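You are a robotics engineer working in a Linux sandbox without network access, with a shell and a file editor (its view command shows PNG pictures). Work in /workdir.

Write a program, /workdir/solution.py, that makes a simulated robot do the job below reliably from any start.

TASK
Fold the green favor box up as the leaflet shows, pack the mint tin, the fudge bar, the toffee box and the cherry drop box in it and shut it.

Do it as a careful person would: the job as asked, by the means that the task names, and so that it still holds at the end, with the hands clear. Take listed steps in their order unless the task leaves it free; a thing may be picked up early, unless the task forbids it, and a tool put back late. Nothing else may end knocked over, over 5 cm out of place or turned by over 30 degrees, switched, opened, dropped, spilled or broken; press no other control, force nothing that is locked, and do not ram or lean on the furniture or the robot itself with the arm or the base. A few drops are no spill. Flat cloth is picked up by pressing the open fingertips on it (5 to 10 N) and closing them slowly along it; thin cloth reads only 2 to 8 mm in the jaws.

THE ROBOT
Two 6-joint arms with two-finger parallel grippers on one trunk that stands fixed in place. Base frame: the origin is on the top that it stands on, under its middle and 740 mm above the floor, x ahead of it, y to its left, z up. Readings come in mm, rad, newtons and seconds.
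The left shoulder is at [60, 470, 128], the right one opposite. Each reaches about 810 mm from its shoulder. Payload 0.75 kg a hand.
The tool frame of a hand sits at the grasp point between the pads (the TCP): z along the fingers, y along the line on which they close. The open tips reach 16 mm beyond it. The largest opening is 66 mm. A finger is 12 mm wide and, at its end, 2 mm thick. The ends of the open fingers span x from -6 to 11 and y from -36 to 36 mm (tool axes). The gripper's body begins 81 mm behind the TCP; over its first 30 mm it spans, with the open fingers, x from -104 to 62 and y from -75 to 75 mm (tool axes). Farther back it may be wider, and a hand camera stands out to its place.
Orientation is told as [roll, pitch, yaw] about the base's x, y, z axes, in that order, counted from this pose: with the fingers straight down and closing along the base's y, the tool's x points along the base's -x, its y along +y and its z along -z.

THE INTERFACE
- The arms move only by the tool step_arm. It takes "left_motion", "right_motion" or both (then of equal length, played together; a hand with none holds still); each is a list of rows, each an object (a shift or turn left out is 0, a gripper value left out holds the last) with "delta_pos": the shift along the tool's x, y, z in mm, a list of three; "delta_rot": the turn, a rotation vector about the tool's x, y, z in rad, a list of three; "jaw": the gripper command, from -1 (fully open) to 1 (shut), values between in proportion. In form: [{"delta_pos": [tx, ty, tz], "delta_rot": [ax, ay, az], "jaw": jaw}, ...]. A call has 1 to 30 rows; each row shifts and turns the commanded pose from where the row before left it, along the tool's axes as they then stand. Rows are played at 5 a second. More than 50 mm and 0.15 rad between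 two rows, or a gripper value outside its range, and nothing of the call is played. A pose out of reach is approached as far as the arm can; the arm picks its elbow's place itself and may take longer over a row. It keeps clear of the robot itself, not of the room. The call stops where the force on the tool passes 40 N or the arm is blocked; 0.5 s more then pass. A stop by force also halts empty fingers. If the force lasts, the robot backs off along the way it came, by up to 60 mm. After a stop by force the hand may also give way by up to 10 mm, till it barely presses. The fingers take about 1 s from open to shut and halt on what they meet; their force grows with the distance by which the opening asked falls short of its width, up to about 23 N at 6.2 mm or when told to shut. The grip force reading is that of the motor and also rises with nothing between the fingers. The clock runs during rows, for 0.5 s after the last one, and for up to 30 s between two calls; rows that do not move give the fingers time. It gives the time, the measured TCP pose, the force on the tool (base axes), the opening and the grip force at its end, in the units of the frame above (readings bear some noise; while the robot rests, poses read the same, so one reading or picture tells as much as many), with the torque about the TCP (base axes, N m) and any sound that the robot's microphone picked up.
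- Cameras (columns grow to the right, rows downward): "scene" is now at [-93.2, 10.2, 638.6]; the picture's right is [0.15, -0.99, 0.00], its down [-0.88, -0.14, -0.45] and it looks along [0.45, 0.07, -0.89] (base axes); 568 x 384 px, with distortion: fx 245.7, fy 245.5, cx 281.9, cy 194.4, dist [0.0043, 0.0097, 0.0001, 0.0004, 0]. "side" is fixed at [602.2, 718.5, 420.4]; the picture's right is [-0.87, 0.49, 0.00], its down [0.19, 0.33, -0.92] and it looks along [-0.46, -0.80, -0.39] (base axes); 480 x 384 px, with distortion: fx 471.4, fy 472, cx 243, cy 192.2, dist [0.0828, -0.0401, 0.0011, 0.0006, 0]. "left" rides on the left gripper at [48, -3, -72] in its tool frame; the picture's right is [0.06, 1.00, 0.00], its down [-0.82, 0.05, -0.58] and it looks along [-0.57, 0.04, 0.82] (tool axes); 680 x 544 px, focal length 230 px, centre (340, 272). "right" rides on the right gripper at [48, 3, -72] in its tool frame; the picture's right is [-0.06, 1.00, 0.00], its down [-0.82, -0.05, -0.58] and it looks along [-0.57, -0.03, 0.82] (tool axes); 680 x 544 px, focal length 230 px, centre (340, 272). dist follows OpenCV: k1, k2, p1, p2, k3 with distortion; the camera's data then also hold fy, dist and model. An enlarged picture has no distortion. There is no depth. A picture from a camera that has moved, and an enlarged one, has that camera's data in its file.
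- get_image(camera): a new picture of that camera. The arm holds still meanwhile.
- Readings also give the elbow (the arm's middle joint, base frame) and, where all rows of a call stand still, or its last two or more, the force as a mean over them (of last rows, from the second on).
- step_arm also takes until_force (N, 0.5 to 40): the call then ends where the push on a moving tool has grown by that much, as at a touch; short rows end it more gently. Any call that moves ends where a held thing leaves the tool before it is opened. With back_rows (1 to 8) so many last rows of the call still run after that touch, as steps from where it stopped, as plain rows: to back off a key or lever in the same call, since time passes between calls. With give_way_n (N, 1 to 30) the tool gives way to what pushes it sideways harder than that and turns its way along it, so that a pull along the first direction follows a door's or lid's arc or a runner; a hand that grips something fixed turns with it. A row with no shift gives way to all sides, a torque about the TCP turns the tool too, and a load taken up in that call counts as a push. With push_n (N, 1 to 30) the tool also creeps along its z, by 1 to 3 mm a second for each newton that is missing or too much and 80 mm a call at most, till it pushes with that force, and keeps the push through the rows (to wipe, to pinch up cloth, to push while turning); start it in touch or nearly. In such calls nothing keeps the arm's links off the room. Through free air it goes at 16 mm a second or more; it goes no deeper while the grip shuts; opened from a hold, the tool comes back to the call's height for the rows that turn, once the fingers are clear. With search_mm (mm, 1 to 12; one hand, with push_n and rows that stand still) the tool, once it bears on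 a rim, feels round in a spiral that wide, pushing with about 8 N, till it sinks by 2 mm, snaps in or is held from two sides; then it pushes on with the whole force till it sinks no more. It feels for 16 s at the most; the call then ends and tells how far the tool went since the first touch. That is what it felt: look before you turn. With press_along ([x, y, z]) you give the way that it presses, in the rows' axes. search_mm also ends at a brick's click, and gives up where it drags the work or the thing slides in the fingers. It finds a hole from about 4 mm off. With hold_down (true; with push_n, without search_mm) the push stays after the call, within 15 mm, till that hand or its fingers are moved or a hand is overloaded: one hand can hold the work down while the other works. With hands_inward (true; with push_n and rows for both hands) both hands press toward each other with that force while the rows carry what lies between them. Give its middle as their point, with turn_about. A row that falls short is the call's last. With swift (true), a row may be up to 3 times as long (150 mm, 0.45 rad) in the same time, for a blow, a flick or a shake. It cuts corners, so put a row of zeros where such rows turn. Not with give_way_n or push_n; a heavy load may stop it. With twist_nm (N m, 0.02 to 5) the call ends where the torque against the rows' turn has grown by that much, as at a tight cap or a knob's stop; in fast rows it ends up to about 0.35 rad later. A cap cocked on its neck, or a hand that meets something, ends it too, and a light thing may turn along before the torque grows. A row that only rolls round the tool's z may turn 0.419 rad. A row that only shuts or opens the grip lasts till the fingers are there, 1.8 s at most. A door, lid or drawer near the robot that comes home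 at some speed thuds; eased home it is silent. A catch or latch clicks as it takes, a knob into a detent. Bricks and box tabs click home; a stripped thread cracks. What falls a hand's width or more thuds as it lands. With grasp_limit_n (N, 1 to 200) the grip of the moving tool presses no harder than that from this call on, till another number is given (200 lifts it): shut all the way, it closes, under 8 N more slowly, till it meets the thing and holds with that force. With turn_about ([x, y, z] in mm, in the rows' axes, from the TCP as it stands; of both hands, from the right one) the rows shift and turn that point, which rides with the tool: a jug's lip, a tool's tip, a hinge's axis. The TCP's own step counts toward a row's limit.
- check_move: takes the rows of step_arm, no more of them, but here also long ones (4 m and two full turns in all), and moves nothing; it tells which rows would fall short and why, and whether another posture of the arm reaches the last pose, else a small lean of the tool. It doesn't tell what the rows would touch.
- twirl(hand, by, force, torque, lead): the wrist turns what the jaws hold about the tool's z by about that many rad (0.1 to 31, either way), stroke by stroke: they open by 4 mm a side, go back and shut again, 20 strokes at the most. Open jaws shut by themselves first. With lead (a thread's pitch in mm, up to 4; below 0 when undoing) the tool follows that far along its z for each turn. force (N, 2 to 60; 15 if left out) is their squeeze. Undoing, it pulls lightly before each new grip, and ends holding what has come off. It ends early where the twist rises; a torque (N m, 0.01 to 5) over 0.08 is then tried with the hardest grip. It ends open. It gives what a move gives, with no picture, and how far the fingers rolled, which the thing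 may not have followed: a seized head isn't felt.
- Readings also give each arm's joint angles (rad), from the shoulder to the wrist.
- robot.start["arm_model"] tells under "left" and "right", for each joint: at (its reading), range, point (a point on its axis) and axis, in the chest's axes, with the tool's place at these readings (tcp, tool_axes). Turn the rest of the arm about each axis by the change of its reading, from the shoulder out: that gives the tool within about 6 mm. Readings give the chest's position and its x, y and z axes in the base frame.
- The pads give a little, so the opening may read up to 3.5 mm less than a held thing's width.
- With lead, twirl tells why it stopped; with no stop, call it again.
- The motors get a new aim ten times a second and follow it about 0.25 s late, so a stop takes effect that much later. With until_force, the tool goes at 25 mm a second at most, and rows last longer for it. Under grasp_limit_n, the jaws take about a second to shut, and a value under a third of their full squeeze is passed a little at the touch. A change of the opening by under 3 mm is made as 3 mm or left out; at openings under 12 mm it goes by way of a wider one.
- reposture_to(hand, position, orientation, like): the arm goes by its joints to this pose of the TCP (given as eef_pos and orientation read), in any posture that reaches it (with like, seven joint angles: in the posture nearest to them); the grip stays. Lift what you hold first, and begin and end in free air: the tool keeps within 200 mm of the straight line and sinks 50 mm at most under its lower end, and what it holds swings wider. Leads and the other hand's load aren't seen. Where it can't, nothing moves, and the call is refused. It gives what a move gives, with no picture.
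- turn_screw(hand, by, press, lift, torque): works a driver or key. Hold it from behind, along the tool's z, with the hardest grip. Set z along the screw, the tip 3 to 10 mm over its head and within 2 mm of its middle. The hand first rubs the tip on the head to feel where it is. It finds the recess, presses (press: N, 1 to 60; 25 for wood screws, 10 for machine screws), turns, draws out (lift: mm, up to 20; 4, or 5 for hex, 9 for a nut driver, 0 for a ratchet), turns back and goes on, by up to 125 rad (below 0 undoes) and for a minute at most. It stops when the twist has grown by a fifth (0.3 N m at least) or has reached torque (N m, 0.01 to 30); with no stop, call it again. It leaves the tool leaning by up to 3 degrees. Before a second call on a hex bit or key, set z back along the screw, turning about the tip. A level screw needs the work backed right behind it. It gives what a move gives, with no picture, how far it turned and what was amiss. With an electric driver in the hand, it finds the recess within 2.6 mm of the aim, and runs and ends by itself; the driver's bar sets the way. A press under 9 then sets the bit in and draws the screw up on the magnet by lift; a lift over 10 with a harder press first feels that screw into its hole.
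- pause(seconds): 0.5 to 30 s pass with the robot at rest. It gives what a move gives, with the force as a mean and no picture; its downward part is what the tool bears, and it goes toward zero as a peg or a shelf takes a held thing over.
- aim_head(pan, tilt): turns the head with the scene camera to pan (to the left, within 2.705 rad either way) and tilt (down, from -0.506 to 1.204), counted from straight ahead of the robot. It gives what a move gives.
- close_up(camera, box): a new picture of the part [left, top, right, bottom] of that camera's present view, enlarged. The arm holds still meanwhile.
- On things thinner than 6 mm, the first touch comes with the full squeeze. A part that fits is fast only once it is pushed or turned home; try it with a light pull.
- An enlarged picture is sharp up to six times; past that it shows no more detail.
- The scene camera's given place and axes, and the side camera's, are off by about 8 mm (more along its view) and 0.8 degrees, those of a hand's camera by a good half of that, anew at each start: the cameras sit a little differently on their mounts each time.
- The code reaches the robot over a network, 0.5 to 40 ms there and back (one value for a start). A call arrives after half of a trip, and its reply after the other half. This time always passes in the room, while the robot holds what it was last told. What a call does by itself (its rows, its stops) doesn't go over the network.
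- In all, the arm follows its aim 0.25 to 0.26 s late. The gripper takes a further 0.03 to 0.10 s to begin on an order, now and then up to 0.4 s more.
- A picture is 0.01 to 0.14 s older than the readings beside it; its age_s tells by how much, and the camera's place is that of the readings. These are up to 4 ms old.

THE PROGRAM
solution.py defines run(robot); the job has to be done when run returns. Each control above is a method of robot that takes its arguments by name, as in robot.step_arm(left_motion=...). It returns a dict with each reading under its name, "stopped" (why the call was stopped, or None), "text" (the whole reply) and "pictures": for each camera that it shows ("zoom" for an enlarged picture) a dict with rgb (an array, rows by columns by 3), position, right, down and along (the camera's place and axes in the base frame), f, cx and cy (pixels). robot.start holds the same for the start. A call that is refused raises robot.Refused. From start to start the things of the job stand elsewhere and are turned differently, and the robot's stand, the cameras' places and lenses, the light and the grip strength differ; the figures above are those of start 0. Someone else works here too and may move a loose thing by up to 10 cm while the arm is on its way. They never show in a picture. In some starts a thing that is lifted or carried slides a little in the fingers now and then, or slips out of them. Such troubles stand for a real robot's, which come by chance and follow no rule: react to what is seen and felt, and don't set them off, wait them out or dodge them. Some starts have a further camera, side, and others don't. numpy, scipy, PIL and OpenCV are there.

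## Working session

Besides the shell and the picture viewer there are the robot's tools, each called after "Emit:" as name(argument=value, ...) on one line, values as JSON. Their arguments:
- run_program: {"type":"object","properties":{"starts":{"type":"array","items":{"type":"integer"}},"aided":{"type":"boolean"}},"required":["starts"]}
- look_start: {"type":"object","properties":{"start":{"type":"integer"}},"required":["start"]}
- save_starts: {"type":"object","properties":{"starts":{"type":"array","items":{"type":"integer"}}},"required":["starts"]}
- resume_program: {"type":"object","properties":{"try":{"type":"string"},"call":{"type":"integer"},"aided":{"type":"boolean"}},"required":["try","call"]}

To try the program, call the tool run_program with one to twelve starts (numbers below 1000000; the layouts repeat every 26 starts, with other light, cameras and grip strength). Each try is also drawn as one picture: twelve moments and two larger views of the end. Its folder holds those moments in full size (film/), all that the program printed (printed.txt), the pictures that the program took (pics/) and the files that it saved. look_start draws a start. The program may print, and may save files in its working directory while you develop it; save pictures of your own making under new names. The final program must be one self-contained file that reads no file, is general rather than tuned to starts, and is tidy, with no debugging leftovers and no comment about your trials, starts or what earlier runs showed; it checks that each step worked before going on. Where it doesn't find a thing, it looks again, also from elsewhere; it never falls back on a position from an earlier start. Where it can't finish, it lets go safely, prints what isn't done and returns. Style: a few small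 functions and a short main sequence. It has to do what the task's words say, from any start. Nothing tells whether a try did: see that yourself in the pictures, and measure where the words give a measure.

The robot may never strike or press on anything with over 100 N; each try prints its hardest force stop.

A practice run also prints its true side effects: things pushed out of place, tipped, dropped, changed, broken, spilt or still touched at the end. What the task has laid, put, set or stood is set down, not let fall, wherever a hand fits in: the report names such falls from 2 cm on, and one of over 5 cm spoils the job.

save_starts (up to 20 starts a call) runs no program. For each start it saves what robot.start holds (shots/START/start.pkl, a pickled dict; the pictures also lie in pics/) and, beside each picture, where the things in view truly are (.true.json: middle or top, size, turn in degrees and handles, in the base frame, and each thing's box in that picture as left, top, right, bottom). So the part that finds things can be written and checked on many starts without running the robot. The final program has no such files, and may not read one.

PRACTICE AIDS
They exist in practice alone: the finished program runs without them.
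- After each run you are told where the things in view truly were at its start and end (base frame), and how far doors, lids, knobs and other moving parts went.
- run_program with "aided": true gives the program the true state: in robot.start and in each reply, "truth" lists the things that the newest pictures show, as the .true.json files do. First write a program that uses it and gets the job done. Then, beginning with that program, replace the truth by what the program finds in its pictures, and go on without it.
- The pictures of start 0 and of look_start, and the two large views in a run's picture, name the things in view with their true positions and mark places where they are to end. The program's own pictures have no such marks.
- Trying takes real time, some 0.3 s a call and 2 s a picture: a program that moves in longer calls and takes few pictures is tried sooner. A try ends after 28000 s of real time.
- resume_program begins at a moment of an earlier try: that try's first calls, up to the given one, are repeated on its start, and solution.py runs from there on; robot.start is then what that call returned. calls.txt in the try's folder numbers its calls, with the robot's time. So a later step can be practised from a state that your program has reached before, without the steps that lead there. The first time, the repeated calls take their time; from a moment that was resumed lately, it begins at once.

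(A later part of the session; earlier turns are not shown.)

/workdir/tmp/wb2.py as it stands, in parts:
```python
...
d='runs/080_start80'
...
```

```bash
cd /workdir && python3 - <<'E'
import os,random,re
used={int(re.search(r'start(\d+)',d).group(1)) for d in os.listdir('runs') if 'start' in d}
used|={int(d) for d in os.listdir('shots') if d.isdigit()}
random.seed(20251225)
out=[n for n in (248329,301690,312360) if n not in used]
while len(out)<12:
    n=random.randrange(100000,1000000)
    if n not in used and n not in out: out.append(n)
print(out,[n%26 for n in out])
E
grep -n -i -E "truth|open\(|imwrite|imread|pickle|debug|trial|start [0-9]|earlier run|TODO" solution.py; python3 -m pyflakes solution.py 2>&1 | head; sed -n '/^def run/,$p' solution.py
```

```text
[248329, 301690, 312360, 178859, 952462, 107913, 744944, 119134, 621695, 550293, 797054, 906383] [3, 12, 22, 5, 4, 13, 18, 2, 9, 3, 24, 23]
python3.13: No module named pyflakes
def run(robot):
    rig = Rig(robot)
    for k, (_, act, is_done, tries) in enumerate(STEPS):
        try:
            carry_out(rig, act, is_done, tries)
        except (Failed, robot.Refused) as trouble:
            with suppress(Failed, robot.Refused):
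                free_hands(rig)
                retreat(rig)
            print(f'Stopped: {trouble}. Not done:', '; '.join(step[0] for step in STEPS[k:]))
            return
    print('The box is folded, packed and shut.')
```

Emit:
run_program(starts=[248329,301690,312360,178859,952462,107913,744944,119134,621695,550293,797054,906383], aided=false)

```text
start 248329: the program ran to its end; ended at 804 s after 521 calls; force stops 0; side effects: none; picture: runs/109_start248329/film.png
truly, at the start (base frame, mm): green favor box middle [242.0, -32.0, 2.0], turned 100.0 degrees; mint tin middle [195.0, -305.0, 9.0], turned -110.0 degrees; green favor box inside top [238.0, -33.0, 3.0], turned 100.0 degrees; fudge bar middle [254.0, -413.0, 9.0], turned 9.0 degrees; toffee box middle [164.0, 260.0, 9.0], turned -3.0 degrees; cherry drop box middle [268.0, 266.0, 9.0], turned 169.0 degrees; green favor box right front ear middle [300.0, 93.0, 2.0], turned to -0.0 degrees (shut 90.0, open 0.0); green favor box front wall middle [321.0, -18.0, 2.0], turned to 0.0 degrees (shut 90.0, open 0.0); green favor box right outer wall middle [221.0, 86.0, 2.0], turned to -0.0 degrees (shut 90.0, open 0.0); green favor box right wall top middle [216.0, 116.0, 2.0], turned to 0.0 degrees (shut 90.0, open 0.0); green favor box right inner wall middle [211.0, 145.0, 2.0], turned to 0.0 degrees (shut 90.0, open 0.0); green favor box left inner wall middle [273.0, -208.0, 2.0], turned to 0.0 degrees (shut 90.0, open 0.0); green favor box left wall top middle [268.0, -180.0, 2.0], turned to 0.0 degrees (shut 90.0, open 0.0); green favor box right back ear middle [144.0, 66.0, 2.0], turned to 0.0 degrees (shut 90.0, open 0.0); green favor box left outer wall middle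 [262.0, -150.0, 2.0], turned to -0.0 degrees (shut 90.0, open 0.0); green favor box left front ear middle [339.0, -130.0, 2.0], turned to -0.0 degrees (shut 90.0, open 0.0)
truly, at the end (base frame, mm): green favor box middle [245.0, 1.0, 2.0], turned -95.0 degrees; mint tin middle [274.0, -46.0, 12.0], turned -95.0 degrees; green favor box inside top [249.0, 1.0, 3.0], turned -95.0 degrees; fudge bar middle [283.0, 35.0, 12.0], turned 85.0 degrees; toffee box middle [240.0, 43.0, 12.0], turned -94.0 degrees; cherry drop box middle [230.0, -35.0, 12.0], turned -94.0 degrees; green favor box left wall top middle [253.0, 91.0, 55.0], turned to 91.0 degrees (shut 90.0, open 0.0); green favor box right wall top middle [238.0, -89.0, 55.0], turned to 90.6 degrees (shut 90.0, open 0.0); green favor box left outer wall middle [253.0, 94.0, 28.0], turned to 89.5 degrees (shut 90.0, open 0.0); green favor box left back ear middle [283.0, 89.0, 26.0], turned to 89.5 degrees (shut 90.0, open 0.0); green favor box right back ear middle [268.0, -91.0, 26.0], turned to 89.5 degrees (shut 90.0, open 0.0); green favor box left inner wall middle [252.0, 87.0, 28.0], turned to 88.3 degrees (shut 90.0, open 0.0); green favor box right outer wall middle [238.0, -92.0, 28.0], turned to 89.5 degrees (shut 90.0, open 0.0); green favor box left lid wing middle [252.0, 83.0, 33.0], turned to 88.8 degrees (shut 90.0, open 0.0); green favor box left front ear middle [222.0, 94.0, 27.0], turned to 89.5 degrees (shut 90.0, open 0.0); green favor box right inner wall middle [238.0, -85.0, 28.0], turned to 88.6 degrees (shut 90.0, open 0.0)
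truly, parts that move: green favor box right front ear turns from 90 (shut) to 0 (open) degrees: -0 at the start, -34.7 to 154.2 on the way, 89.5 at the end; green favor box front wall turns from 90 (shut) to 0 (open) degrees: 0 at the start, 0 to 148.4 on the way, 89 at the end; green favor box right outer wall turns from 90 (shut) to 0 (open) degrees: -0 at the start, -0 to 90.5 on the way, 89.5 at the end; green favor box right wall top turns from 90 (shut) to 0 (open) degrees: 0 at the start, 0 to 99.4 on the way, 90.6 at the end; green favor box right inner wall turns from 90 (shut) to 0 (open) degrees: 0 at the start, 0 to 109.4 on the way, 88.6 at the end; green favor box left inner wall turns from 90 (shut) to 0 (open) degrees: 0 at the start, 0 to 108.5 on the way, 88.3 at the end; green favor box left wall top turns from 90 (shut) to 0 (open) degrees: 0 at the start, 0 to 98.5 on the way, 91 at the end; green favor box right back ear turns from 90 (shut) to 0 (open) degrees: 0 at the start, -75.9 to 152 on the way, 89.5 at the end
The box is folded, packed and shut.

start 301690: the program ran to its end; ended at 794 s after 528 calls; force stops 0; side effects: none; picture: runs/109_start301690/film.png
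truly, at the start (base frame, mm): green favor box middle [173.0, -8.0, 2.0], turned 87.0 degrees; mint tin middle [201.0, -425.0, 9.0], turned 142.0 degrees; green favor box inside top [169.0, -8.0, 3.0], turned 87.0 degrees; fudge bar middle [297.0, -240.0, 9.0], turned 105.0 degrees; toffee box middle [62.0, 280.0, 9.0], turned 73.0 degrees; cherry drop box middle [237.0, 323.0, 9.0], turned -154.0 degrees; green favor box left front ear middle [247.0, -125.0, 2.0], turned to -0.0 degrees (shut 90.0, open 0.0); green favor box right front ear middle [258.0, 101.0, 2.0], turned to -0.0 degrees (shut 90.0, open 0.0); green favor box front wall middle [253.0, -12.0, 2.0], turned to 0.0 degrees (shut 90.0, open 0.0); green favor box left wall top middle [166.0, -158.0, 2.0], turned to 0.0 degrees (shut 90.0, open 0.0); green favor box left inner wall middle [165.0, -187.0, 2.0], turned to 0.0 degrees (shut 90.0, open 0.0); green favor box left outer wall middle [167.0, -128.0, 2.0], turned to -0.0 degrees (shut 90.0, open 0.0); green favor box right wall top middle [180.0, 141.0, 2.0], turned to 0.0 degrees (shut 90.0, open 0.0); green favor box right outer wall middle [179.0, 112.0, 2.0], turned to -0.0 degrees (shut 90.0, open 0.0); green favor box right inner wall middle [182.0, 171.0, 2.0], turned to 0.0 degrees (shut 90.0, open 0.0); green favor box right back ear middle [100.0, 109.0, 2.0], turned to 0.0 degrees (shut 90.0, open 0.0)
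truly, at the end (base frame, mm): green favor box middle [239.0, -2.0, 2.0], turned -94.0 degrees; mint tin middle [268.0, -48.0, 12.0], turned -94.0 degrees; green favor box inside top [243.0, -2.0, 3.0], turned -94.0 degrees; fudge bar middle [276.0, 37.0, 12.0], turned 86.0 degrees; toffee box middle [234.0, 41.0, 12.0], turned 86.0 degrees; cherry drop box middle [225.0, -39.0, 12.0], turned -93.0 degrees; green favor box left wall top middle [245.0, 88.0, 55.0], turned to 90.9 degrees (shut 90.0, open 0.0); green favor box right wall top middle [233.0, -92.0, 55.0], turned to 90.8 degrees (shut 90.0, open 0.0); green favor box left outer wall middle [245.0, 91.0, 28.0], turned to 89.5 degrees (shut 90.0, open 0.0); green favor box right back ear middle [263.0, -94.0, 26.0], turned to 89.5 degrees (shut 90.0, open 0.0); green favor box left back ear middle [275.0, 86.0, 26.0], turned to 89.5 degrees (shut 90.0, open 0.0); green favor box right outer wall middle [233.0, -95.0, 28.0], turned to 89.5 degrees (shut 90.0, open 0.0); green favor box left inner wall middle [244.0, 84.0, 28.0], turned to 88.4 degrees (shut 90.0, open 0.0); green favor box left lid wing middle [244.0, 80.0, 33.0], turned to 88.8 degrees (shut 90.0, open 0.0); green favor box right inner wall middle [233.0, -88.0, 28.0], turned to 88.5 degrees (shut 90.0, open 0.0); green favor box right lid wing middle [234.0, -84.0, 33.0], turned to 88.8 degrees (shut 90.0, open 0.0)
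truly, parts that move: green favor box left front ear turns from 90 (shut) to 0 (open) degrees: -0 at the start, -38.7 to 152.7 on the way, 89.5 at the end; green favor box right front ear turns from 90 (shut) to 0 (open) degrees: -0 at the start, -38.7 to 153.4 on the way, 89.5 at the end; green favor box front wall turns from 90 (shut) to 0 (open) degrees: 0 at the start, 0 to 149.3 on the way, 89 at the end; green favor box left wall top turns from 90 (shut) to 0 (open) degrees: 0 at the start, 0 to 99 on the way, 90.9 at the end; green favor box left inner wall turns from 90 (shut) to 0 (open) degrees: 0 at the start, 0 to 110.1 on the way, 88.4 at the end; green favor box left outer wall turns from 90 (shut) to 0 (open) degrees: -0 at the start, -0 to 90.5 on the way, 89.5 at the end; green favor box right wall top turns from 90 (shut) to 0 (open) degrees: 0 at the start, 0 to 99.3 on the way, 90.8 at the end; green favor box right outer wall turns from 90 (shut) to 0 (open) degrees: -0 at the start, -0 to 90.5 on the way, 89.5 at the end
Trouble: the mint tin had to be drawn clear first
The box is folded, packed and shut.

start 312360: the program ran to its end; ended at 743 s after 468 calls; force stops 0; side effects: none; picture: runs/109_start312360/film.png
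truly, at the start (base frame, mm): green favor box middle [155.0, 23.0, 2.0], turned 79.0 degrees; mint tin middle [296.0, -265.0, 9.0], turned 15.0 degrees; green favor box inside top [151.0, 23.0, 3.0], turned 79.0 degrees; fudge bar middle [122.0, -277.0, 9.0], turned 32.0 degrees; toffee box middle [193.0, 320.0, 9.0], turned 40.0 degrees; cherry drop box middle [71.0, 288.0, 9.0], turned 70.0 degrees; green favor box left front ear middle [211.0, -104.0, 2.0], turned to -0.0 degrees (shut 90.0, open 0.0); green favor box front wall middle [234.0, 7.0, 2.0], turned to 0.0 degrees (shut 90.0, open 0.0); green favor box left outer wall middle [132.0, -95.0, 2.0], turned to -0.0 degrees (shut 90.0, open 0.0); green favor box right front ear middle [255.0, 119.0, 2.0], turned to -0.0 degrees (shut 90.0, open 0.0); green favor box left wall top middle [127.0, -124.0, 2.0], turned to 0.0 degrees (shut 90.0, open 0.0); green favor box right inner wall middle [190.0, 199.0, 2.0], turned to 0.0 degrees (shut 90.0, open 0.0); green favor box left inner wall middle [121.0, -153.0, 2.0], turned to 0.0 degrees (shut 90.0, open 0.0); green favor box right wall top middle [184.0, 170.0, 2.0], turned to 0.0 degrees (shut 90.0, open 0.0); green favor box right outer wall middle [178.0, 140.0, 2.0], turned to -0.0 degrees (shut 90.0, open 0.0); green favor box left back ear middle [56.0, -74.0, 2.0], turned to 0.0 degrees (shut 90.0, open 0.0)
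truly, at the end (base frame, mm): green favor box middle [248.0, 5.0, 2.0], turned -94.0 degrees; mint tin middle [277.0, -39.0, 12.0], turned 86.0 degrees; green favor box inside top [252.0, 5.0, 3.0], turned -94.0 degrees; fudge bar middle [285.0, 39.0, 12.0], turned 86.0 degrees; toffee box middle [243.0, 49.0, 12.0], turned 87.0 degrees; cherry drop box middle [234.0, -31.0, 12.0], turned 87.0 degrees; green favor box left wall top middle [254.0, 95.0, 54.0], turned to 91.3 degrees (shut 90.0, open 0.0); green favor box right wall top middle [242.0, -85.0, 54.0], turned to 91.4 degrees (shut 90.0, open 0.0); green favor box left outer wall middle [255.0, 98.0, 28.0], turned to 89.5 degrees (shut 90.0, open 0.0); green favor box left back ear middle [284.0, 93.0, 26.0], turned to 89.5 degrees (shut 90.0, open 0.0); green favor box left inner wall middle [254.0, 91.0, 28.0], turned to 87.9 degrees (shut 90.0, open 0.0); green favor box left lid wing middle [254.0, 87.0, 33.0], turned to 88.8 degrees (shut 90.0, open 0.0); green favor box left front ear middle [224.0, 97.0, 27.0], turned to 89.5 degrees (shut 90.0, open 0.0); green favor box right back ear middle [271.0, -87.0, 26.0], turned to 89.5 degrees (shut 90.0, open 0.0); green favor box right outer wall middle [241.0, -88.0, 28.0], turned to 89.5 degrees (shut 90.0, open 0.0); green favor box right inner wall middle [242.0, -81.0, 28.0], turned to 87.8 degrees (shut 90.0, open 0.0)
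truly, parts that move: green favor box left front ear turns from 90 (shut) to 0 (open) degrees: -0 at the start, -64.4 to 152.9 on the way, 89.5 at the end; green favor box front wall turns from 90 (shut) to 0 (open) degrees: 0 at the start, 0 to 156.6 on the way, 89 at the end; green favor box left outer wall turns from 90 (shut) to 0 (open) degrees: -0 at the start, -0 to 90.5 on the way, 89.5 at the end; green favor box right front ear turns from 90 (shut) to 0 (open) degrees: -0 at the start, -64.4 to 153.1 on the way, 89.5 at the end; green favor box left wall top turns from 90 (shut) to 0 (open) degrees: 0 at the start, 0 to 99.2 on the way, 91.3 at the end; green favor box right inner wall turns from 90 (shut) to 0 (open) degrees: 0 at the start, 0 to 110 on the way, 87.8 at the end; green favor box left inner wall turns from 90 (shut) to 0 (open) degrees: 0 at the start, 0 to 109.8 on the way, 87.9 at the end; green favor box right wall top turns from 90 (shut) to 0 (open) degrees: 0 at the start, 0 to 99.3 on the way, 91.4 at the end
Trouble: the toffee box is not where it was
The box is folded, packed and shut.

start 178859: the program ran to its end; ended at 764 s after 499 calls; force stops 0; side effects: none; picture: runs/109_start178859/film.png
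truly, at the start (base frame, mm): green favor box middle [274.0, 98.0, 2.0], turned 115.0 degrees; mint tin middle [182.0, -308.0, 9.0], turned 54.0 degrees; green favor box inside top [271.0, 96.0, 3.0], turned 115.0 degrees; fudge bar middle [301.0, -346.0, 9.0], turned -158.0 degrees; toffee box middle [295.0, 372.0, 9.0], turned -5.0 degrees; cherry drop box middle [77.0, 316.0, 9.0], turned 61.0 degrees; green favor box left inner wall middle [351.0, -64.0, 2.0], turned to 0.0 degrees (shut 90.0, open 0.0); green favor box left wall top middle [338.0, -37.0, 2.0], turned to 0.0 degrees (shut 90.0, open 0.0); green favor box left outer wall middle [326.0, -10.0, 2.0], turned to -0.0 degrees (shut 90.0, open 0.0); green favor box left front ear middle [394.0, 29.0, 2.0], turned to -0.0 degrees (shut 90.0, open 0.0); green favor box left back ear middle [251.0, -38.0, 2.0], turned to 0.0 degrees (shut 90.0, open 0.0); green favor box left lid wing middle [172.0, -62.0, 2.0], turned to 0.0 degrees (shut 90.0, open 0.0); green favor box front wall middle [347.0, 132.0, 2.0], turned to 0.0 degrees (shut 90.0, open 0.0); green favor box back wall middle [201.0, 64.0, 2.0], turned to -0.0 degrees (shut 90.0, open 0.0); green favor box right front ear middle [297.0, 234.0, 2.0], turned to -0.0 degrees (shut 90.0, open 0.0); green favor box right outer wall middle [223.0, 207.0, 2.0], turned to -0.0 degrees (shut 90.0, open 0.0)
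truly, at the end (base frame, mm): green favor box middle [244.0, -4.0, 2.0], turned -94.0 degrees; mint tin middle [273.0, -50.0, 12.0], turned 86.0 degrees; green favor box inside top [248.0, -5.0, 3.0], turned -94.0 degrees; fudge bar middle [281.0, 28.0, 12.0], turned -94.0 degrees; toffee box middle [238.0, 40.0, 12.0], turned -94.0 degrees; cherry drop box middle [230.0, -40.0, 12.0], turned 86.0 degrees; green favor box right wall top middle [238.0, -95.0, 55.0], turned to 90.4 degrees (shut 90.0, open 0.0); green favor box left wall top middle [250.0, 86.0, 54.0], turned to 91.4 degrees (shut 90.0, open 0.0); green favor box right back ear middle [268.0, -96.0, 26.0], turned to 89.5 degrees (shut 90.0, open 0.0); green favor box right outer wall middle [238.0, -98.0, 28.0], turned to 89.5 degrees (shut 90.0, open 0.0); green favor box left outer wall middle [251.0, 89.0, 28.0], turned to 89.5 degrees (shut 90.0, open 0.0); green favor box right inner wall middle [238.0, -91.0, 28.0], turned to 88.9 degrees (shut 90.0, open 0.0); green favor box right lid wing middle [239.0, -87.0, 33.0], turned to 88.8 degrees (shut 90.0, open 0.0); green favor box left back ear middle [280.0, 83.0, 26.0], turned to 89.5 degrees (shut 90.0, open 0.0); green favor box left inner wall middle [250.0, 82.0, 28.0], turned to 87.9 degrees (shut 90.0, open 0.0); green favor box left lid wing middle [250.0, 78.0, 33.0], turned to 88.8 degrees (shut 90.0, open 0.0)
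truly, parts that move: green favor box left inner wall turns from 90 (shut) to 0 (open) degrees: 0 at the start, 0 to 110 on the way, 87.9 at the end; green favor box left wall top turns from 90 (shut) to 0 (open) degrees: 0 at the start, 0 to 98.7 on the way, 91.4 at the end; green favor box left outer wall turns from 90 (shut) to 0 (open) degrees: -0 at the start, -0 to 90.5 on the way, 89.5 at the end; green favor box left front ear turns from 90 (shut) to 0 (open) degrees: -0 at the start, -27.2 to 154.8 on the way, 89.5 at the end; green favor box left back ear turns from 90 (shut) to 0 (open) degrees: 0 at the start, -43.8 to 149 on the way, 89.5 at the end; green favor box left lid wing turns from 90 (shut) to 0 (open) degrees: 0 at the start, -1.2 to 111.4 on the way, 88.8 at the end; green favor box front wall turns from 90 (shut) to 0 (open) degrees: 0 at the start, 0 to 146 on the way, 89.1 at the end; green favor box back wall turns from 90 (shut) to 0 (open) degrees: -0 at the start, -0 to 160.4 on the way, 91.4 at the end
Trouble: the cherry drop box had to be drawn clear first
The box is folded, packed and shut.

start 952462: the program ran to its end; ended at 797 s after 528 calls; force stops 0; side effects: none; picture: runs/109_start952462/film.png
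truly, at the start (base frame, mm): green favor box middle [177.0, -7.0, 2.0], turned 73.0 degrees; mint tin middle [242.0, -267.0, 9.0], turned 24.0 degrees; green favor box inside top [173.0, -6.0, 3.0], turned 73.0 degrees; fudge bar middle [23.0, -182.0, 9.0], turned -178.0 degrees; toffee box middle [217.0, 301.0, 9.0], turned 11.0 degrees; cherry drop box middle [102.0, 346.0, 9.0], turned 11.0 degrees; green favor box left front ear middle [220.0, -138.0, 2.0], turned to -0.0 degrees (shut 90.0, open 0.0); green favor box front wall middle [254.0, -30.0, 2.0], turned to 0.0 degrees (shut 90.0, open 0.0); green favor box right inner wall middle [228.0, 165.0, 2.0], turned to 0.0 degrees (shut 90.0, open 0.0); green favor box right wall top middle [220.0, 137.0, 2.0], turned to 0.0 degrees (shut 90.0, open 0.0); green favor box right front ear middle [285.0, 79.0, 2.0], turned to -0.0 degrees (shut 90.0, open 0.0); green favor box right outer wall middle [211.0, 108.0, 2.0], turned to -0.0 degrees (shut 90.0, open 0.0); green favor box left outer wall middle [143.0, -122.0, 2.0], turned to -0.0 degrees (shut 90.0, open 0.0); green favor box left wall top middle [134.0, -150.0, 2.0], turned to 0.0 degrees (shut 90.0, open 0.0); green favor box left inner wall middle [126.0, -178.0, 2.0], turned to 0.0 degrees (shut 90.0, open 0.0); green favor box right back ear middle [133.0, 125.0, 2.0], turned to 0.0 degrees (shut 90.0, open 0.0)
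truly, at the end (base frame, mm): green favor box middle [244.0, 0.0, 2.0], turned -94.0 degrees; mint tin middle [272.0, -48.0, 12.0], turned 86.0 degrees; green favor box inside top [247.0, -1.0, 3.0], turned -94.0 degrees; fudge bar middle [281.0, 35.0, 12.0], turned 85.0 degrees; toffee box middle [238.0, 42.0, 12.0], turned 86.0 degrees; cherry drop box middle [229.0, -36.0, 12.0], turned 86.0 degrees; green favor box left wall top middle [251.0, 90.0, 54.0], turned to 91.5 degrees (shut 90.0, open 0.0); green favor box right wall top middle [236.0, -90.0, 55.0], turned to 89.9 degrees (shut 90.0, open 0.0); green favor box left outer wall middle [251.0, 93.0, 28.0], turned to 89.5 degrees (shut 90.0, open 0.0); green favor box left back ear middle [280.0, 87.0, 26.0], turned to 89.5 degrees (shut 90.0, open 0.0); green favor box right back ear middle [266.0, -92.0, 26.0], turned to 89.5 degrees (shut 90.0, open 0.0); green favor box left inner wall middle [250.0, 86.0, 28.0], turned to 87.8 degrees (shut 90.0, open 0.0); green favor box left lid wing middle [250.0, 82.0, 33.0], turned to 88.7 degrees (shut 90.0, open 0.0); green favor box right outer wall middle [236.0, -93.0, 28.0], turned to 89.5 degrees (shut 90.0, open 0.0); green favor box left front ear middle [220.0, 92.0, 27.0], turned to 89.5 degrees (shut 90.0, open 0.0); green favor box right inner wall middle [237.0, -86.0, 29.0], turned to 89.4 degrees (shut 90.0, open 0.0)
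truly, parts that move: green favor box left front ear turns from 90 (shut) to 0 (open) degrees: -0 at the start, -45.8 to 145.9 on the way, 89.5 at the end; green favor box front wall turns from 90 (shut) to 0 (open) degrees: 0 at the start, 0 to 151.2 on the way, 89 at the end; green favor box right inner wall turns from 90 (shut) to 0 (open) degrees: 0 at the start, 0 to 109.7 on the way, 89.4 at the end; green favor box right wall top turns from 90 (shut) to 0 (open) degrees: 0 at the start, 0 to 99.3 on the way, 89.9 at the end; green favor box right front ear turns from 90 (shut) to 0 (open) degrees: -0 at the start, -45.8 to 154.8 on the way, 89.5 at the end; green favor box right outer wall turns from 90 (shut) to 0 (open) degrees: -0 at the start, -0 to 90.5 on the way, 89.5 at the end; green favor box left outer wall turns from 90 (shut) to 0 (open) degrees: -0 at the start, -0 to 90.5 on the way, 89.5 at the end; green favor box left wall top turns from 90 (shut) to 0 (open) degrees: 0 at the start, 0 to 99.2 on the way, 91.5 at the end
Trouble: the cherry drop box had to be drawn clear first
The box is folded, packed and shut.

start 107913: the program ran to its end; ended at 778 s after 513 calls; force stops 0; side effects: none; picture: runs/109_start107913/film.png
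truly, at the start (base frame, mm): green favor box middle [226.0, -41.0, 2.0], turned 56.0 degrees; mint tin middle [203.0, -439.0, 9.0], turned -61.0 degrees; green favor box inside top [223.0, -39.0, 3.0], turned 56.0 degrees; fudge bar middle [126.0, -285.0, 9.0], turned 114.0 degrees; toffee box middle [197.0, 299.0, 9.0], turned -112.0 degrees; cherry drop box middle [301.0, 239.0, 9.0], turned -131.0 degrees; green favor box right outer wall middle [294.0, 58.0, 2.0], turned to -0.0 degrees (shut 90.0, open 0.0); green favor box right wall top middle [311.0, 83.0, 2.0], turned to 0.0 degrees (shut 90.0, open 0.0); green favor box right inner wall middle [327.0, 107.0, 2.0], turned to 0.0 degrees (shut 90.0, open 0.0); green favor box right back ear middle [225.0, 97.0, 2.0], turned to 0.0 degrees (shut 90.0, open 0.0); green favor box right front ear middle [356.0, 8.0, 2.0], turned to -0.0 degrees (shut 90.0, open 0.0); green favor box left front ear middle [228.0, -179.0, 2.0], turned to -0.0 degrees (shut 90.0, open 0.0); green favor box front wall middle [293.0, -86.0, 2.0], turned to 0.0 degrees (shut 90.0, open 0.0); green favor box back wall middle [160.0, 5.0, 2.0], turned to -0.0 degrees (shut 90.0, open 0.0); green favor box right lid wing middle [151.0, 133.0, 2.0], turned to 0.0 degrees (shut 90.0, open 0.0); green favor box left outer wall middle [159.0, -140.0, 2.0], turned to -0.0 degrees (shut 90.0, open 0.0)
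truly, at the end (base frame, mm): green favor box middle [240.0, 0.0, 2.0], turned -92.0 degrees; mint tin middle [271.0, -45.0, 12.0], turned -91.0 degrees; green favor box inside top [244.0, 0.0, 3.0], turned -92.0 degrees; fudge bar middle [276.0, 35.0, 12.0], turned 89.0 degrees; toffee box middle [233.0, 42.0, 12.0], turned -91.0 degrees; cherry drop box middle [228.0, -38.0, 12.0], turned -91.0 degrees; green favor box left wall top middle [243.0, 90.0, 55.0], turned to 90.4 degrees (shut 90.0, open 0.0); green favor box right wall top middle [238.0, -91.0, 54.0], turned to 91.4 degrees (shut 90.0, open 0.0); green favor box left outer wall middle [243.0, 93.0, 28.0], turned to 89.5 degrees (shut 90.0, open 0.0); green favor box left back ear middle [273.0, 89.0, 26.0], turned to 89.5 degrees (shut 90.0, open 0.0); green favor box right back ear middle [268.0, -91.0, 26.0], turned to 89.5 degrees (shut 90.0, open 0.0); green favor box right outer wall middle [238.0, -94.0, 28.0], turned to 89.5 degrees (shut 90.0, open 0.0); green favor box left lid wing middle [242.0, 82.0, 34.0], turned to 88.7 degrees (shut 90.0, open 0.0); green favor box left inner wall middle [243.0, 86.0, 28.0], turned to 88.8 degrees (shut 90.0, open 0.0); green favor box right lid wing middle [238.0, -83.0, 34.0], turned to 88.7 degrees (shut 90.0, open 0.0); green favor box right inner wall middle [238.0, -87.0, 28.0], turned to 87.9 degrees (shut 90.0, open 0.0)
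truly, parts that move: green favor box right outer wall turns from 90 (shut) to 0 (open) degrees: -0 at the start, -0 to 90.5 on the way, 89.5 at the end; green favor box right wall top turns from 90 (shut) to 0 (open) degrees: 0 at the start, 0 to 99.2 on the way, 91.4 at the end; green favor box right inner wall turns from 90 (shut) to 0 (open) degrees: 0 at the start, 0 to 99.6 on the way, 87.9 at the end; green favor box right back ear turns from 90 (shut) to 0 (open) degrees: 0 at the start, -76.3 to 152.5 on the way, 89.5 at the end; green favor box right front ear turns from 90 (shut) to 0 (open) degrees: -0 at the start, -46 to 154.4 on the way, 89.5 at the end; green favor box left front ear turns from 90 (shut) to 0 (open) degrees: -0 at the start, -46 to 151.5 on the way, 89.5 at the end; green favor box front wall turns from 90 (shut) to 0 (open) degrees: 0 at the start, 0 to 151.2 on the way, 89 at the end; green favor box back wall turns from 90 (shut) to 0 (open) degrees: -0 at the start, -0 to 160.2 on the way, 91.4 at the end
Trouble: the mint tin had to be drawn clear first
The box is folded, packed and shut.

start 744944: the program ran to its end; ended at 800 s after 544 calls; force stops 0; side effects: none; picture: runs/109_start744944/film.png
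truly, at the start (base frame, mm): green favor box middle [190.0, 52.0, 2.0], turned 119.0 degrees; mint tin middle [116.0, -332.0, 9.0], turned -158.0 degrees; green favor box inside top [186.0, 50.0, 3.0], turned 119.0 degrees; fudge bar middle [81.0, -241.0, 9.0], turned 50.0 degrees; toffee box middle [260.0, 279.0, 9.0], turned 176.0 degrees; cherry drop box middle [133.0, 328.0, 9.0], turned 146.0 degrees; green favor box left front ear middle [314.0, -9.0, 2.0], turned to -0.0 degrees (shut 90.0, open 0.0); green favor box left inner wall middle [277.0, -105.0, 2.0], turned to 0.0 degrees (shut 90.0, open 0.0); green favor box left wall top middle [263.0, -79.0, 2.0], turned to 0.0 degrees (shut 90.0, open 0.0); green favor box left outer wall middle [248.0, -53.0, 2.0], turned to -0.0 degrees (shut 90.0, open 0.0); green favor box front wall middle [260.0, 91.0, 2.0], turned to 0.0 degrees (shut 90.0, open 0.0); green favor box left back ear middle [176.0, -86.0, 2.0], turned to 0.0 degrees (shut 90.0, open 0.0); green favor box back wall middle [119.0, 13.0, 2.0], turned to -0.0 degrees (shut 90.0, open 0.0); green favor box right front ear middle [204.0, 190.0, 2.0], turned to -0.0 degrees (shut 90.0, open 0.0); green favor box left lid wing middle [99.0, -115.0, 2.0], turned to 0.0 degrees (shut 90.0, open 0.0); green favor box right outer wall middle [131.0, 157.0, 2.0], turned to -0.0 degrees (shut 90.0, open 0.0)
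truly, at the end (base frame, mm): green favor box middle [238.0, 1.0, 2.0], turned -94.0 degrees; mint tin middle [268.0, -46.0, 12.0], turned -94.0 degrees; green favor box inside top [242.0, 1.0, 3.0], turned -94.0 degrees; fudge bar middle [276.0, 35.0, 12.0], turned 86.0 degrees; toffee box middle [233.0, 44.0, 12.0], turned -93.0 degrees; cherry drop box middle [224.0, -35.0, 12.0], turned 87.0 degrees; green favor box left wall top middle [244.0, 91.0, 54.0], turned to 91.1 degrees (shut 90.0, open 0.0); green favor box right wall top middle [233.0, -89.0, 55.0], turned to 90.6 degrees (shut 90.0, open 0.0); green favor box left outer wall middle [244.0, 95.0, 28.0], turned to 89.5 degrees (shut 90.0, open 0.0); green favor box left back ear middle [274.0, 89.0, 26.0], turned to 89.5 degrees (shut 90.0, open 0.0); green favor box right back ear middle [263.0, -91.0, 26.0], turned to 89.5 degrees (shut 90.0, open 0.0); green favor box right outer wall middle [233.0, -92.0, 28.0], turned to 89.5 degrees (shut 90.0, open 0.0); green favor box left inner wall middle [244.0, 87.0, 28.0], turned to 88.1 degrees (shut 90.0, open 0.0); green favor box left lid wing middle [244.0, 83.0, 33.0], turned to 88.8 degrees (shut 90.0, open 0.0); green favor box left front ear middle [213.0, 93.0, 27.0], turned to 89.5 degrees (shut 90.0, open 0.0); green favor box right inner wall middle [233.0, -85.0, 28.0], turned to 88.6 degrees (shut 90.0, open 0.0)
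truly, parts that move: green favor box left front ear turns from 90 (shut) to 0 (open) degrees: -0 at the start, -30.2 to 156.1 on the way, 89.5 at the end; green favor box left inner wall turns from 90 (shut) to 0 (open) degrees: 0 at the start, 0 to 109.5 on the way, 88.1 at the end; green favor box left wall top turns from 90 (shut) to 0 (open) degrees: 0 at the start, 0 to 99.1 on the way, 91.1 at the end; green favor box left outer wall turns from 90 (shut) to 0 (open) degrees: -0 at the start, -0.1 to 90.5 on the way, 89.5 at the end; green favor box front wall turns from 90 (shut) to 0 (open) degrees: 0 at the start, 0 to 147.4 on the way, 89.2 at the end; green favor box left back ear turns from 90 (shut) to 0 (open) degrees: 0 at the start, -40.3 to 151.9 on the way, 89.5 at the end; green favor box back wall turns from 90 (shut) to 0 (open) degrees: -0 at the start, -0.6 to 158.7 on the way, 91.3 at the end; green favor box right front ear turns from 90 (shut) to 0 (open) degrees: -0 at the start, -30.2 to 153.3 on the way, 89.5 at the end
Trouble: the mint tin had to be drawn clear first
Trouble: the cherry drop box had to be drawn clear first
The box is folded, packed and shut.

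start 119134: the program ran to its end; ended at 795 s after 516 calls; force stops 0; side effects: none; picture: runs/109_start119134/film.png
truly, at the start (base frame, mm): green favor box middle [178.0, 5.0, 2.0], turned 67.0 degrees; mint tin middle [254.0, -356.0, 9.0], turned 57.0 degrees; green favor box inside top [174.0, 6.0, 3.0], turned 67.0 degrees; fudge bar middle [26.0, -249.0, 9.0], turned 147.0 degrees; toffee box middle [162.0, 310.0, 9.0], turned 91.0 degrees; cherry drop box middle [306.0, 250.0, 9.0], turned 17.0 degrees; green favor box right inner wall middle [248.0, 170.0, 2.0], turned to 0.0 degrees (shut 90.0, open 0.0); green favor box right front ear middle [295.0, 78.0, 2.0], turned to -0.0 degrees (shut 90.0, open 0.0); green favor box right wall top middle [236.0, 143.0, 2.0], turned to 0.0 degrees (shut 90.0, open 0.0); green favor box front wall middle [252.0, -26.0, 2.0], turned to 0.0 degrees (shut 90.0, open 0.0); green favor box left front ear middle [207.0, -130.0, 2.0], turned to -0.0 degrees (shut 90.0, open 0.0); green favor box right outer wall middle [225.0, 115.0, 2.0], turned to -0.0 degrees (shut 90.0, open 0.0); green favor box right back ear middle [149.0, 140.0, 2.0], turned to 0.0 degrees (shut 90.0, open 0.0); green favor box left outer wall middle [131.0, -106.0, 2.0], turned to -0.0 degrees (shut 90.0, open 0.0); green favor box left wall top middle [119.0, -133.0, 2.0], turned to 0.0 degrees (shut 90.0, open 0.0); green favor box left inner wall middle [108.0, -160.0, 2.0], turned to 0.0 degrees (shut 90.0, open 0.0)
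truly, at the end (base frame, mm): green favor box middle [235.0, 4.0, 2.0], turned -93.0 degrees; mint tin middle [264.0, -40.0, 12.0], turned 87.0 degrees; green favor box inside top [239.0, 3.0, 3.0], turned -93.0 degrees; fudge bar middle [272.0, 41.0, 12.0], turned 87.0 degrees; toffee box middle [227.0, 47.0, 12.0], turned 87.0 degrees; cherry drop box middle [220.0, -33.0, 12.0], turned 88.0 degrees; green favor box left wall top middle [239.0, 94.0, 55.0], turned to 88.9 degrees (shut 90.0, open 0.0); green favor box right wall top middle [230.0, -87.0, 54.0], turned to 91.1 degrees (shut 90.0, open 0.0); green favor box left outer wall middle [240.0, 97.0, 28.0], turned to 89.5 degrees (shut 90.0, open 0.0); green favor box left back ear middle [269.0, 92.0, 26.0], turned to 89.5 degrees (shut 90.0, open 0.0); green favor box right back ear middle [260.0, -88.0, 26.0], turned to 89.5 degrees (shut 90.0, open 0.0); green favor box left inner wall middle [239.0, 90.0, 29.0], turned to 90.3 degrees (shut 90.0, open 0.0); green favor box right outer wall middle [230.0, -90.0, 28.0], turned to 89.5 degrees (shut 90.0, open 0.0); green favor box left lid wing middle [239.0, 86.0, 34.0], turned to 88.7 degrees (shut 90.0, open 0.0); green favor box left front ear middle [208.0, 95.0, 27.0], turned to 89.5 degrees (shut 90.0, open 0.0); green favor box right inner wall middle [230.0, -83.0, 28.0], turned to 88.1 degrees (shut 90.0, open 0.0)
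truly, parts that move: green favor box right inner wall turns from 90 (shut) to 0 (open) degrees: 0 at the start, 0 to 108 on the way, 88.1 at the end; green favor box right front ear turns from 90 (shut) to 0 (open) degrees: -0 at the start, -31.7 to 155.6 on the way, 89.5 at the end; green favor box right wall top turns from 90 (shut) to 0 (open) degrees: 0 at the start, 0 to 99.2 on the way, 91.1 at the end; green favor box front wall turns from 90 (shut) to 0 (open) degrees: 0 at the start, 0 to 147.7 on the way, 89 at the end; green favor box left front ear turns from 90 (shut) to 0 (open) degrees: -0 at the start, -31.7 to 156.1 on the way, 89.5 at the end; green favor box right outer wall turns from 90 (shut) to 0 (open) degrees: -0 at the start, -0 to 90.5 on the way, 89.5 at the end; green favor box right back ear turns from 90 (shut) to 0 (open) degrees: 0 at the start, -65.1 to 151.6 on the way, 89.5 at the end; green favor box left outer wall turns from 90 (shut) to 0 (open) degrees: -0 at the start, -0.1 to 90.5 on the way, 89.5 at the end
The box is folded, packed and shut.

start 621695: the program ran to its end; ended at 830 s after 546 calls; force stops 0; side effects: none; picture: runs/109_start621695/film.png
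truly, at the start (base frame, mm): green favor box middle [269.0, 13.0, 2.0], turned 121.0 degrees; mint tin middle [239.0, -232.0, 9.0], turned 65.0 degrees; green favor box inside top [266.0, 11.0, 3.0], turned 121.0 degrees; fudge bar middle [90.0, -223.0, 9.0], turned -95.0 degrees; toffee box middle [221.0, 365.0, 9.0], turned 8.0 degrees; cherry drop box middle [71.0, 149.0, 9.0], turned -143.0 degrees; green favor box left back ear middle [259.0, -125.0, 2.0], turned to 0.0 degrees (shut 90.0, open 0.0); green favor box left outer wall middle [330.0, -90.0, 2.0], turned to -0.0 degrees (shut 90.0, open 0.0); green favor box left wall top middle [346.0, -116.0, 2.0], turned to 0.0 degrees (shut 90.0, open 0.0); green favor box left inner wall middle [361.0, -141.0, 2.0], turned to 0.0 degrees (shut 90.0, open 0.0); green favor box left lid wing middle [183.0, -156.0, 2.0], turned to 0.0 degrees (shut 90.0, open 0.0); green favor box right front ear middle [279.0, 151.0, 2.0], turned to -0.0 degrees (shut 90.0, open 0.0); green favor box back wall middle [200.0, -28.0, 2.0], turned to -0.0 degrees (shut 90.0, open 0.0); green favor box front wall middle [338.0, 54.0, 2.0], turned to 0.0 degrees (shut 90.0, open 0.0); green favor box left front ear middle [395.0, -44.0, 2.0], turned to -0.0 degrees (shut 90.0, open 0.0); green favor box lid middle [132.0, -69.0, 2.0], turned to -0.0 degrees (shut 90.0, open 0.0)
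truly, at the end (base frame, mm): green favor box middle [245.0, 2.0, 2.0], turned -93.0 degrees; mint tin middle [274.0, -45.0, 12.0], turned 87.0 degrees; green favor box inside top [249.0, 2.0, 3.0], turned -93.0 degrees; fudge bar middle [281.0, 36.0, 12.0], turned -93.0 degrees; toffee box middle [239.0, 46.0, 12.0], turned 88.0 degrees; cherry drop box middle [233.0, -35.0, 12.0], turned -92.0 degrees; green favor box left wall top middle [249.0, 92.0, 54.0], turned to 91.3 degrees (shut 90.0, open 0.0); green favor box right wall top middle [240.0, -88.0, 55.0], turned to 90.8 degrees (shut 90.0, open 0.0); green favor box left outer wall middle [249.0, 96.0, 28.0], turned to 89.5 degrees (shut 90.0, open 0.0); green favor box left back ear middle [279.0, 91.0, 26.0], turned to 89.5 degrees (shut 90.0, open 0.0); green favor box left inner wall middle [249.0, 88.0, 28.0], turned to 88.0 degrees (shut 90.0, open 0.0); green favor box left lid wing middle [249.0, 84.0, 33.0], turned to 88.8 degrees (shut 90.0, open 0.0); green favor box right back ear middle [270.0, -89.0, 26.0], turned to 89.5 degrees (shut 90.0, open 0.0); green favor box right outer wall middle [240.0, -91.0, 28.0], turned to 89.5 degrees (shut 90.0, open 0.0); green favor box left front ear middle [218.0, 94.0, 27.0], turned to 89.5 degrees (shut 90.0, open 0.0); green favor box right inner wall middle [240.0, -84.0, 28.0], turned to 88.4 degrees (shut 90.0, open 0.0)
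truly, parts that move: green favor box left back ear turns from 90 (shut) to 0 (open) degrees: 0 at the start, -41.6 to 152.7 on the way, 89.5 at the end; green favor box left outer wall turns from 90 (shut) to 0 (open) degrees: -0 at the start, -0 to 90.5 on the way, 89.5 at the end; green favor box left wall top turns from 90 (shut) to 0 (open) degrees: 0 at the start, 0 to 99.1 on the way, 91.3 at the end; green favor box left inner wall turns from 90 (shut) to 0 (open) degrees: 0 at the start, 0 to 110.1 on the way, 88 at the end; green favor box left lid wing turns from 90 (shut) to 0 (open) degrees: 0 at the start, 0 to 111.1 on the way, 88.8 at the end; green favor box right front ear turns from 90 (shut) to 0 (open) degrees: -0 at the start, -36 to 154.6 on the way, 89.5 at the end; green favor box back wall turns from 90 (shut) to 0 (open) degrees: -0 at the start, -0.1 to 159.7 on the way, 91.4 at the end; green favor box front wall turns from 90 (shut) to 0 (open) degrees: 0 at the start, 0 to 148.7 on the way, 89.1 at the end
The box is folded, packed and shut.

start 550293: the program ran to its end; ended at 828 s after 532 calls; force stops 0; side effects: none; picture: runs/109_start550293/film.png
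truly, at the start (base frame, mm): green favor box middle [242.0, -32.0, 2.0], turned 100.0 degrees; mint tin middle [195.0, -305.0, 9.0], turned -110.0 degrees; green favor box inside top [238.0, -33.0, 3.0], turned 100.0 degrees; fudge bar middle [254.0, -413.0, 9.0], turned 9.0 degrees; toffee box middle [164.0, 260.0, 9.0], turned -3.0 degrees; cherry drop box middle [268.0, 266.0, 9.0], turned 169.0 degrees; green favor box right front ear middle [300.0, 93.0, 2.0], turned to -0.0 degrees (shut 90.0, open 0.0); green favor box front wall middle [321.0, -18.0, 2.0], turned to 0.0 degrees (shut 90.0, open 0.0); green favor box right outer wall middle [221.0, 86.0, 2.0], turned to -0.0 degrees (shut 90.0, open 0.0); green favor box right wall top middle [216.0, 116.0, 2.0], turned to 0.0 degrees (shut 90.0, open 0.0); green favor box left inner wall middle [273.0, -208.0, 2.0], turned to 0.0 degrees (shut 90.0, open 0.0); green favor box right inner wall middle [211.0, 145.0, 2.0], turned to 0.0 degrees (shut 90.0, open 0.0); green favor box left front ear middle [339.0, -130.0, 2.0], turned to -0.0 degrees (shut 90.0, open 0.0); green favor box left wall top middle [268.0, -180.0, 2.0], turned to 0.0 degrees (shut 90.0, open 0.0); green favor box left outer wall middle [262.0, -150.0, 2.0], turned to -0.0 degrees (shut 90.0, open 0.0); green favor box right back ear middle [144.0, 66.0, 2.0], turned to 0.0 degrees (shut 90.0, open 0.0)
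truly, at the end (base frame, mm): green favor box middle [249.0, 2.0, 2.0], turned -93.0 degrees; mint tin middle [278.0, -42.0, 12.0], turned -93.0 degrees; green favor box inside top [253.0, 2.0, 3.0], turned -93.0 degrees; fudge bar middle [285.0, 35.0, 12.0], turned 87.0 degrees; toffee box middle [239.0, 44.0, 12.0], turned 88.0 degrees; cherry drop box middle [235.0, -36.0, 12.0], turned -92.0 degrees; green favor box left wall top middle [253.0, 92.0, 55.0], turned to 89.7 degrees (shut 90.0, open 0.0); green favor box right wall top middle [244.0, -88.0, 55.0], turned to 89.8 degrees (shut 90.0, open 0.0); green favor box left outer wall middle [253.0, 96.0, 28.0], turned to 89.5 degrees (shut 90.0, open 0.0); green favor box left back ear middle [283.0, 91.0, 26.0], turned to 89.5 degrees (shut 90.0, open 0.0); green favor box left inner wall middle [253.0, 89.0, 29.0], turned to 89.5 degrees (shut 90.0, open 0.0); green favor box left lid wing middle [253.0, 85.0, 33.0], turned to 88.8 degrees (shut 90.0, open 0.0); green favor box right back ear middle [274.0, -89.0, 26.0], turned to 89.5 degrees (shut 90.0, open 0.0); green favor box right outer wall middle [244.0, -91.0, 28.0], turned to 89.5 degrees (shut 90.0, open 0.0); green favor box left front ear middle [222.0, 94.0, 27.0], turned to 89.5 degrees (shut 90.0, open 0.0); green favor box right inner wall middle [244.0, -84.0, 29.0], turned to 89.4 degrees (shut 90.0, open 0.0)
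truly, parts that move: green favor box right front ear turns from 90 (shut) to 0 (open) degrees: -0 at the start, -43.1 to 152.9 on the way, 89.5 at the end; green favor box front wall turns from 90 (shut) to 0 (open) degrees: 0 at the start, 0 to 150.6 on the way, 89.1 at the end; green favor box right outer wall turns from 90 (shut) to 0 (open) degrees: -0 at the start, -0 to 90.5 on the way, 89.5 at the end; green favor box right wall top turns from 90 (shut) to 0 (open) degrees: 0 at the start, 0 to 98.6 on the way, 89.8 at the end; green favor box left inner wall turns from 90 (shut) to 0 (open) degrees: 0 at the start, 0 to 110.2 on the way, 89.5 at the end; green favor box right inner wall turns from 90 (shut) to 0 (open) degrees: 0 at the start, 0 to 109.7 on the way, 89.4 at the end; green favor box left front ear turns from 90 (shut) to 0 (open) degrees: -0 at the start, -43.1 to 155.6 on the way, 89.5 at the end; green favor box left wall top turns from 90 (shut) to 0 (open) degrees: 0 at the start, 0 to 99.3 on the way, 89.7 at the end
Trouble: the toffee box is not where it was
The box is folded, packed and shut.

start 797054: the program ran to its end; ended at 892 s after 626 calls; force stops 0; side effects: none; picture: runs/109_start797054/film.png
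truly, at the start (base frame, mm): green favor box middle [223.0, -11.0, 2.0], turned 93.0 degrees; mint tin middle [26.0, -306.0, 9.0], turned 116.0 degrees; green favor box inside top [219.0, -11.0, 3.0], turned 93.0 degrees; fudge bar middle [167.0, -274.0, 9.0], turned -66.0 degrees; toffee box middle [62.0, 231.0, 9.0], turned -8.0 degrees; cherry drop box middle [72.0, 339.0, 9.0], turned 111.0 degrees; green favor box right front ear middle [296.0, 107.0, 2.0], turned to -0.0 degrees (shut 90.0, open 0.0); green favor box left front ear middle [308.0, -120.0, 2.0], turned to -0.0 degrees (shut 90.0, open 0.0); green favor box right wall top middle [215.0, 139.0, 2.0], turned to 0.0 degrees (shut 90.0, open 0.0); green favor box right inner wall middle [213.0, 168.0, 2.0], turned to 0.0 degrees (shut 90.0, open 0.0); green favor box right outer wall middle [216.0, 109.0, 2.0], turned to -0.0 degrees (shut 90.0, open 0.0); green favor box left inner wall middle [233.0, -190.0, 2.0], turned to 0.0 degrees (shut 90.0, open 0.0); green favor box left wall top middle [231.0, -161.0, 2.0], turned to 0.0 degrees (shut 90.0, open 0.0); green favor box left outer wall middle [230.0, -131.0, 2.0], turned to -0.0 degrees (shut 90.0, open 0.0); green favor box front wall middle [303.0, -7.0, 2.0], turned to 0.0 degrees (shut 90.0, open 0.0); green favor box left back ear middle [150.0, -129.0, 2.0], turned to 0.0 degrees (shut 90.0, open 0.0)
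truly, at the end (base frame, mm): green favor box middle [247.0, 6.0, 2.0], turned -94.0 degrees; mint tin middle [276.0, -42.0, 12.0], turned 86.0 degrees; green favor box inside top [251.0, 5.0, 3.0], turned -94.0 degrees; fudge bar middle [284.0, 41.0, 12.0], turned -94.0 degrees; toffee box middle [241.0, 47.0, 12.0], turned -93.0 degrees; cherry drop box middle [234.0, -30.0, 12.0], turned 87.0 degrees; green favor box left wall top middle [253.0, 96.0, 55.0], turned to 90.7 degrees (shut 90.0, open 0.0); green favor box right wall top middle [241.0, -84.0, 55.0], turned to 89.8 degrees (shut 90.0, open 0.0); green favor box left outer wall middle [253.0, 99.0, 28.0], turned to 89.5 degrees (shut 90.0, open 0.0); green favor box left back ear middle [283.0, 94.0, 26.0], turned to 89.5 degrees (shut 90.0, open 0.0); green favor box right back ear middle [271.0, -86.0, 26.0], turned to 89.5 degrees (shut 90.0, open 0.0); green favor box left lid wing middle [252.0, 88.0, 34.0], turned to 88.7 degrees (shut 90.0, open 0.0); green favor box left inner wall middle [253.0, 92.0, 28.0], turned to 88.6 degrees (shut 90.0, open 0.0); green favor box right outer wall middle [241.0, -88.0, 28.0], turned to 89.5 degrees (shut 90.0, open 0.0); green favor box left front ear middle [222.0, 98.0, 27.0], turned to 89.5 degrees (shut 90.0, open 0.0); green favor box right inner wall middle [241.0, -81.0, 29.0], turned to 89.4 degrees (shut 90.0, open 0.0)
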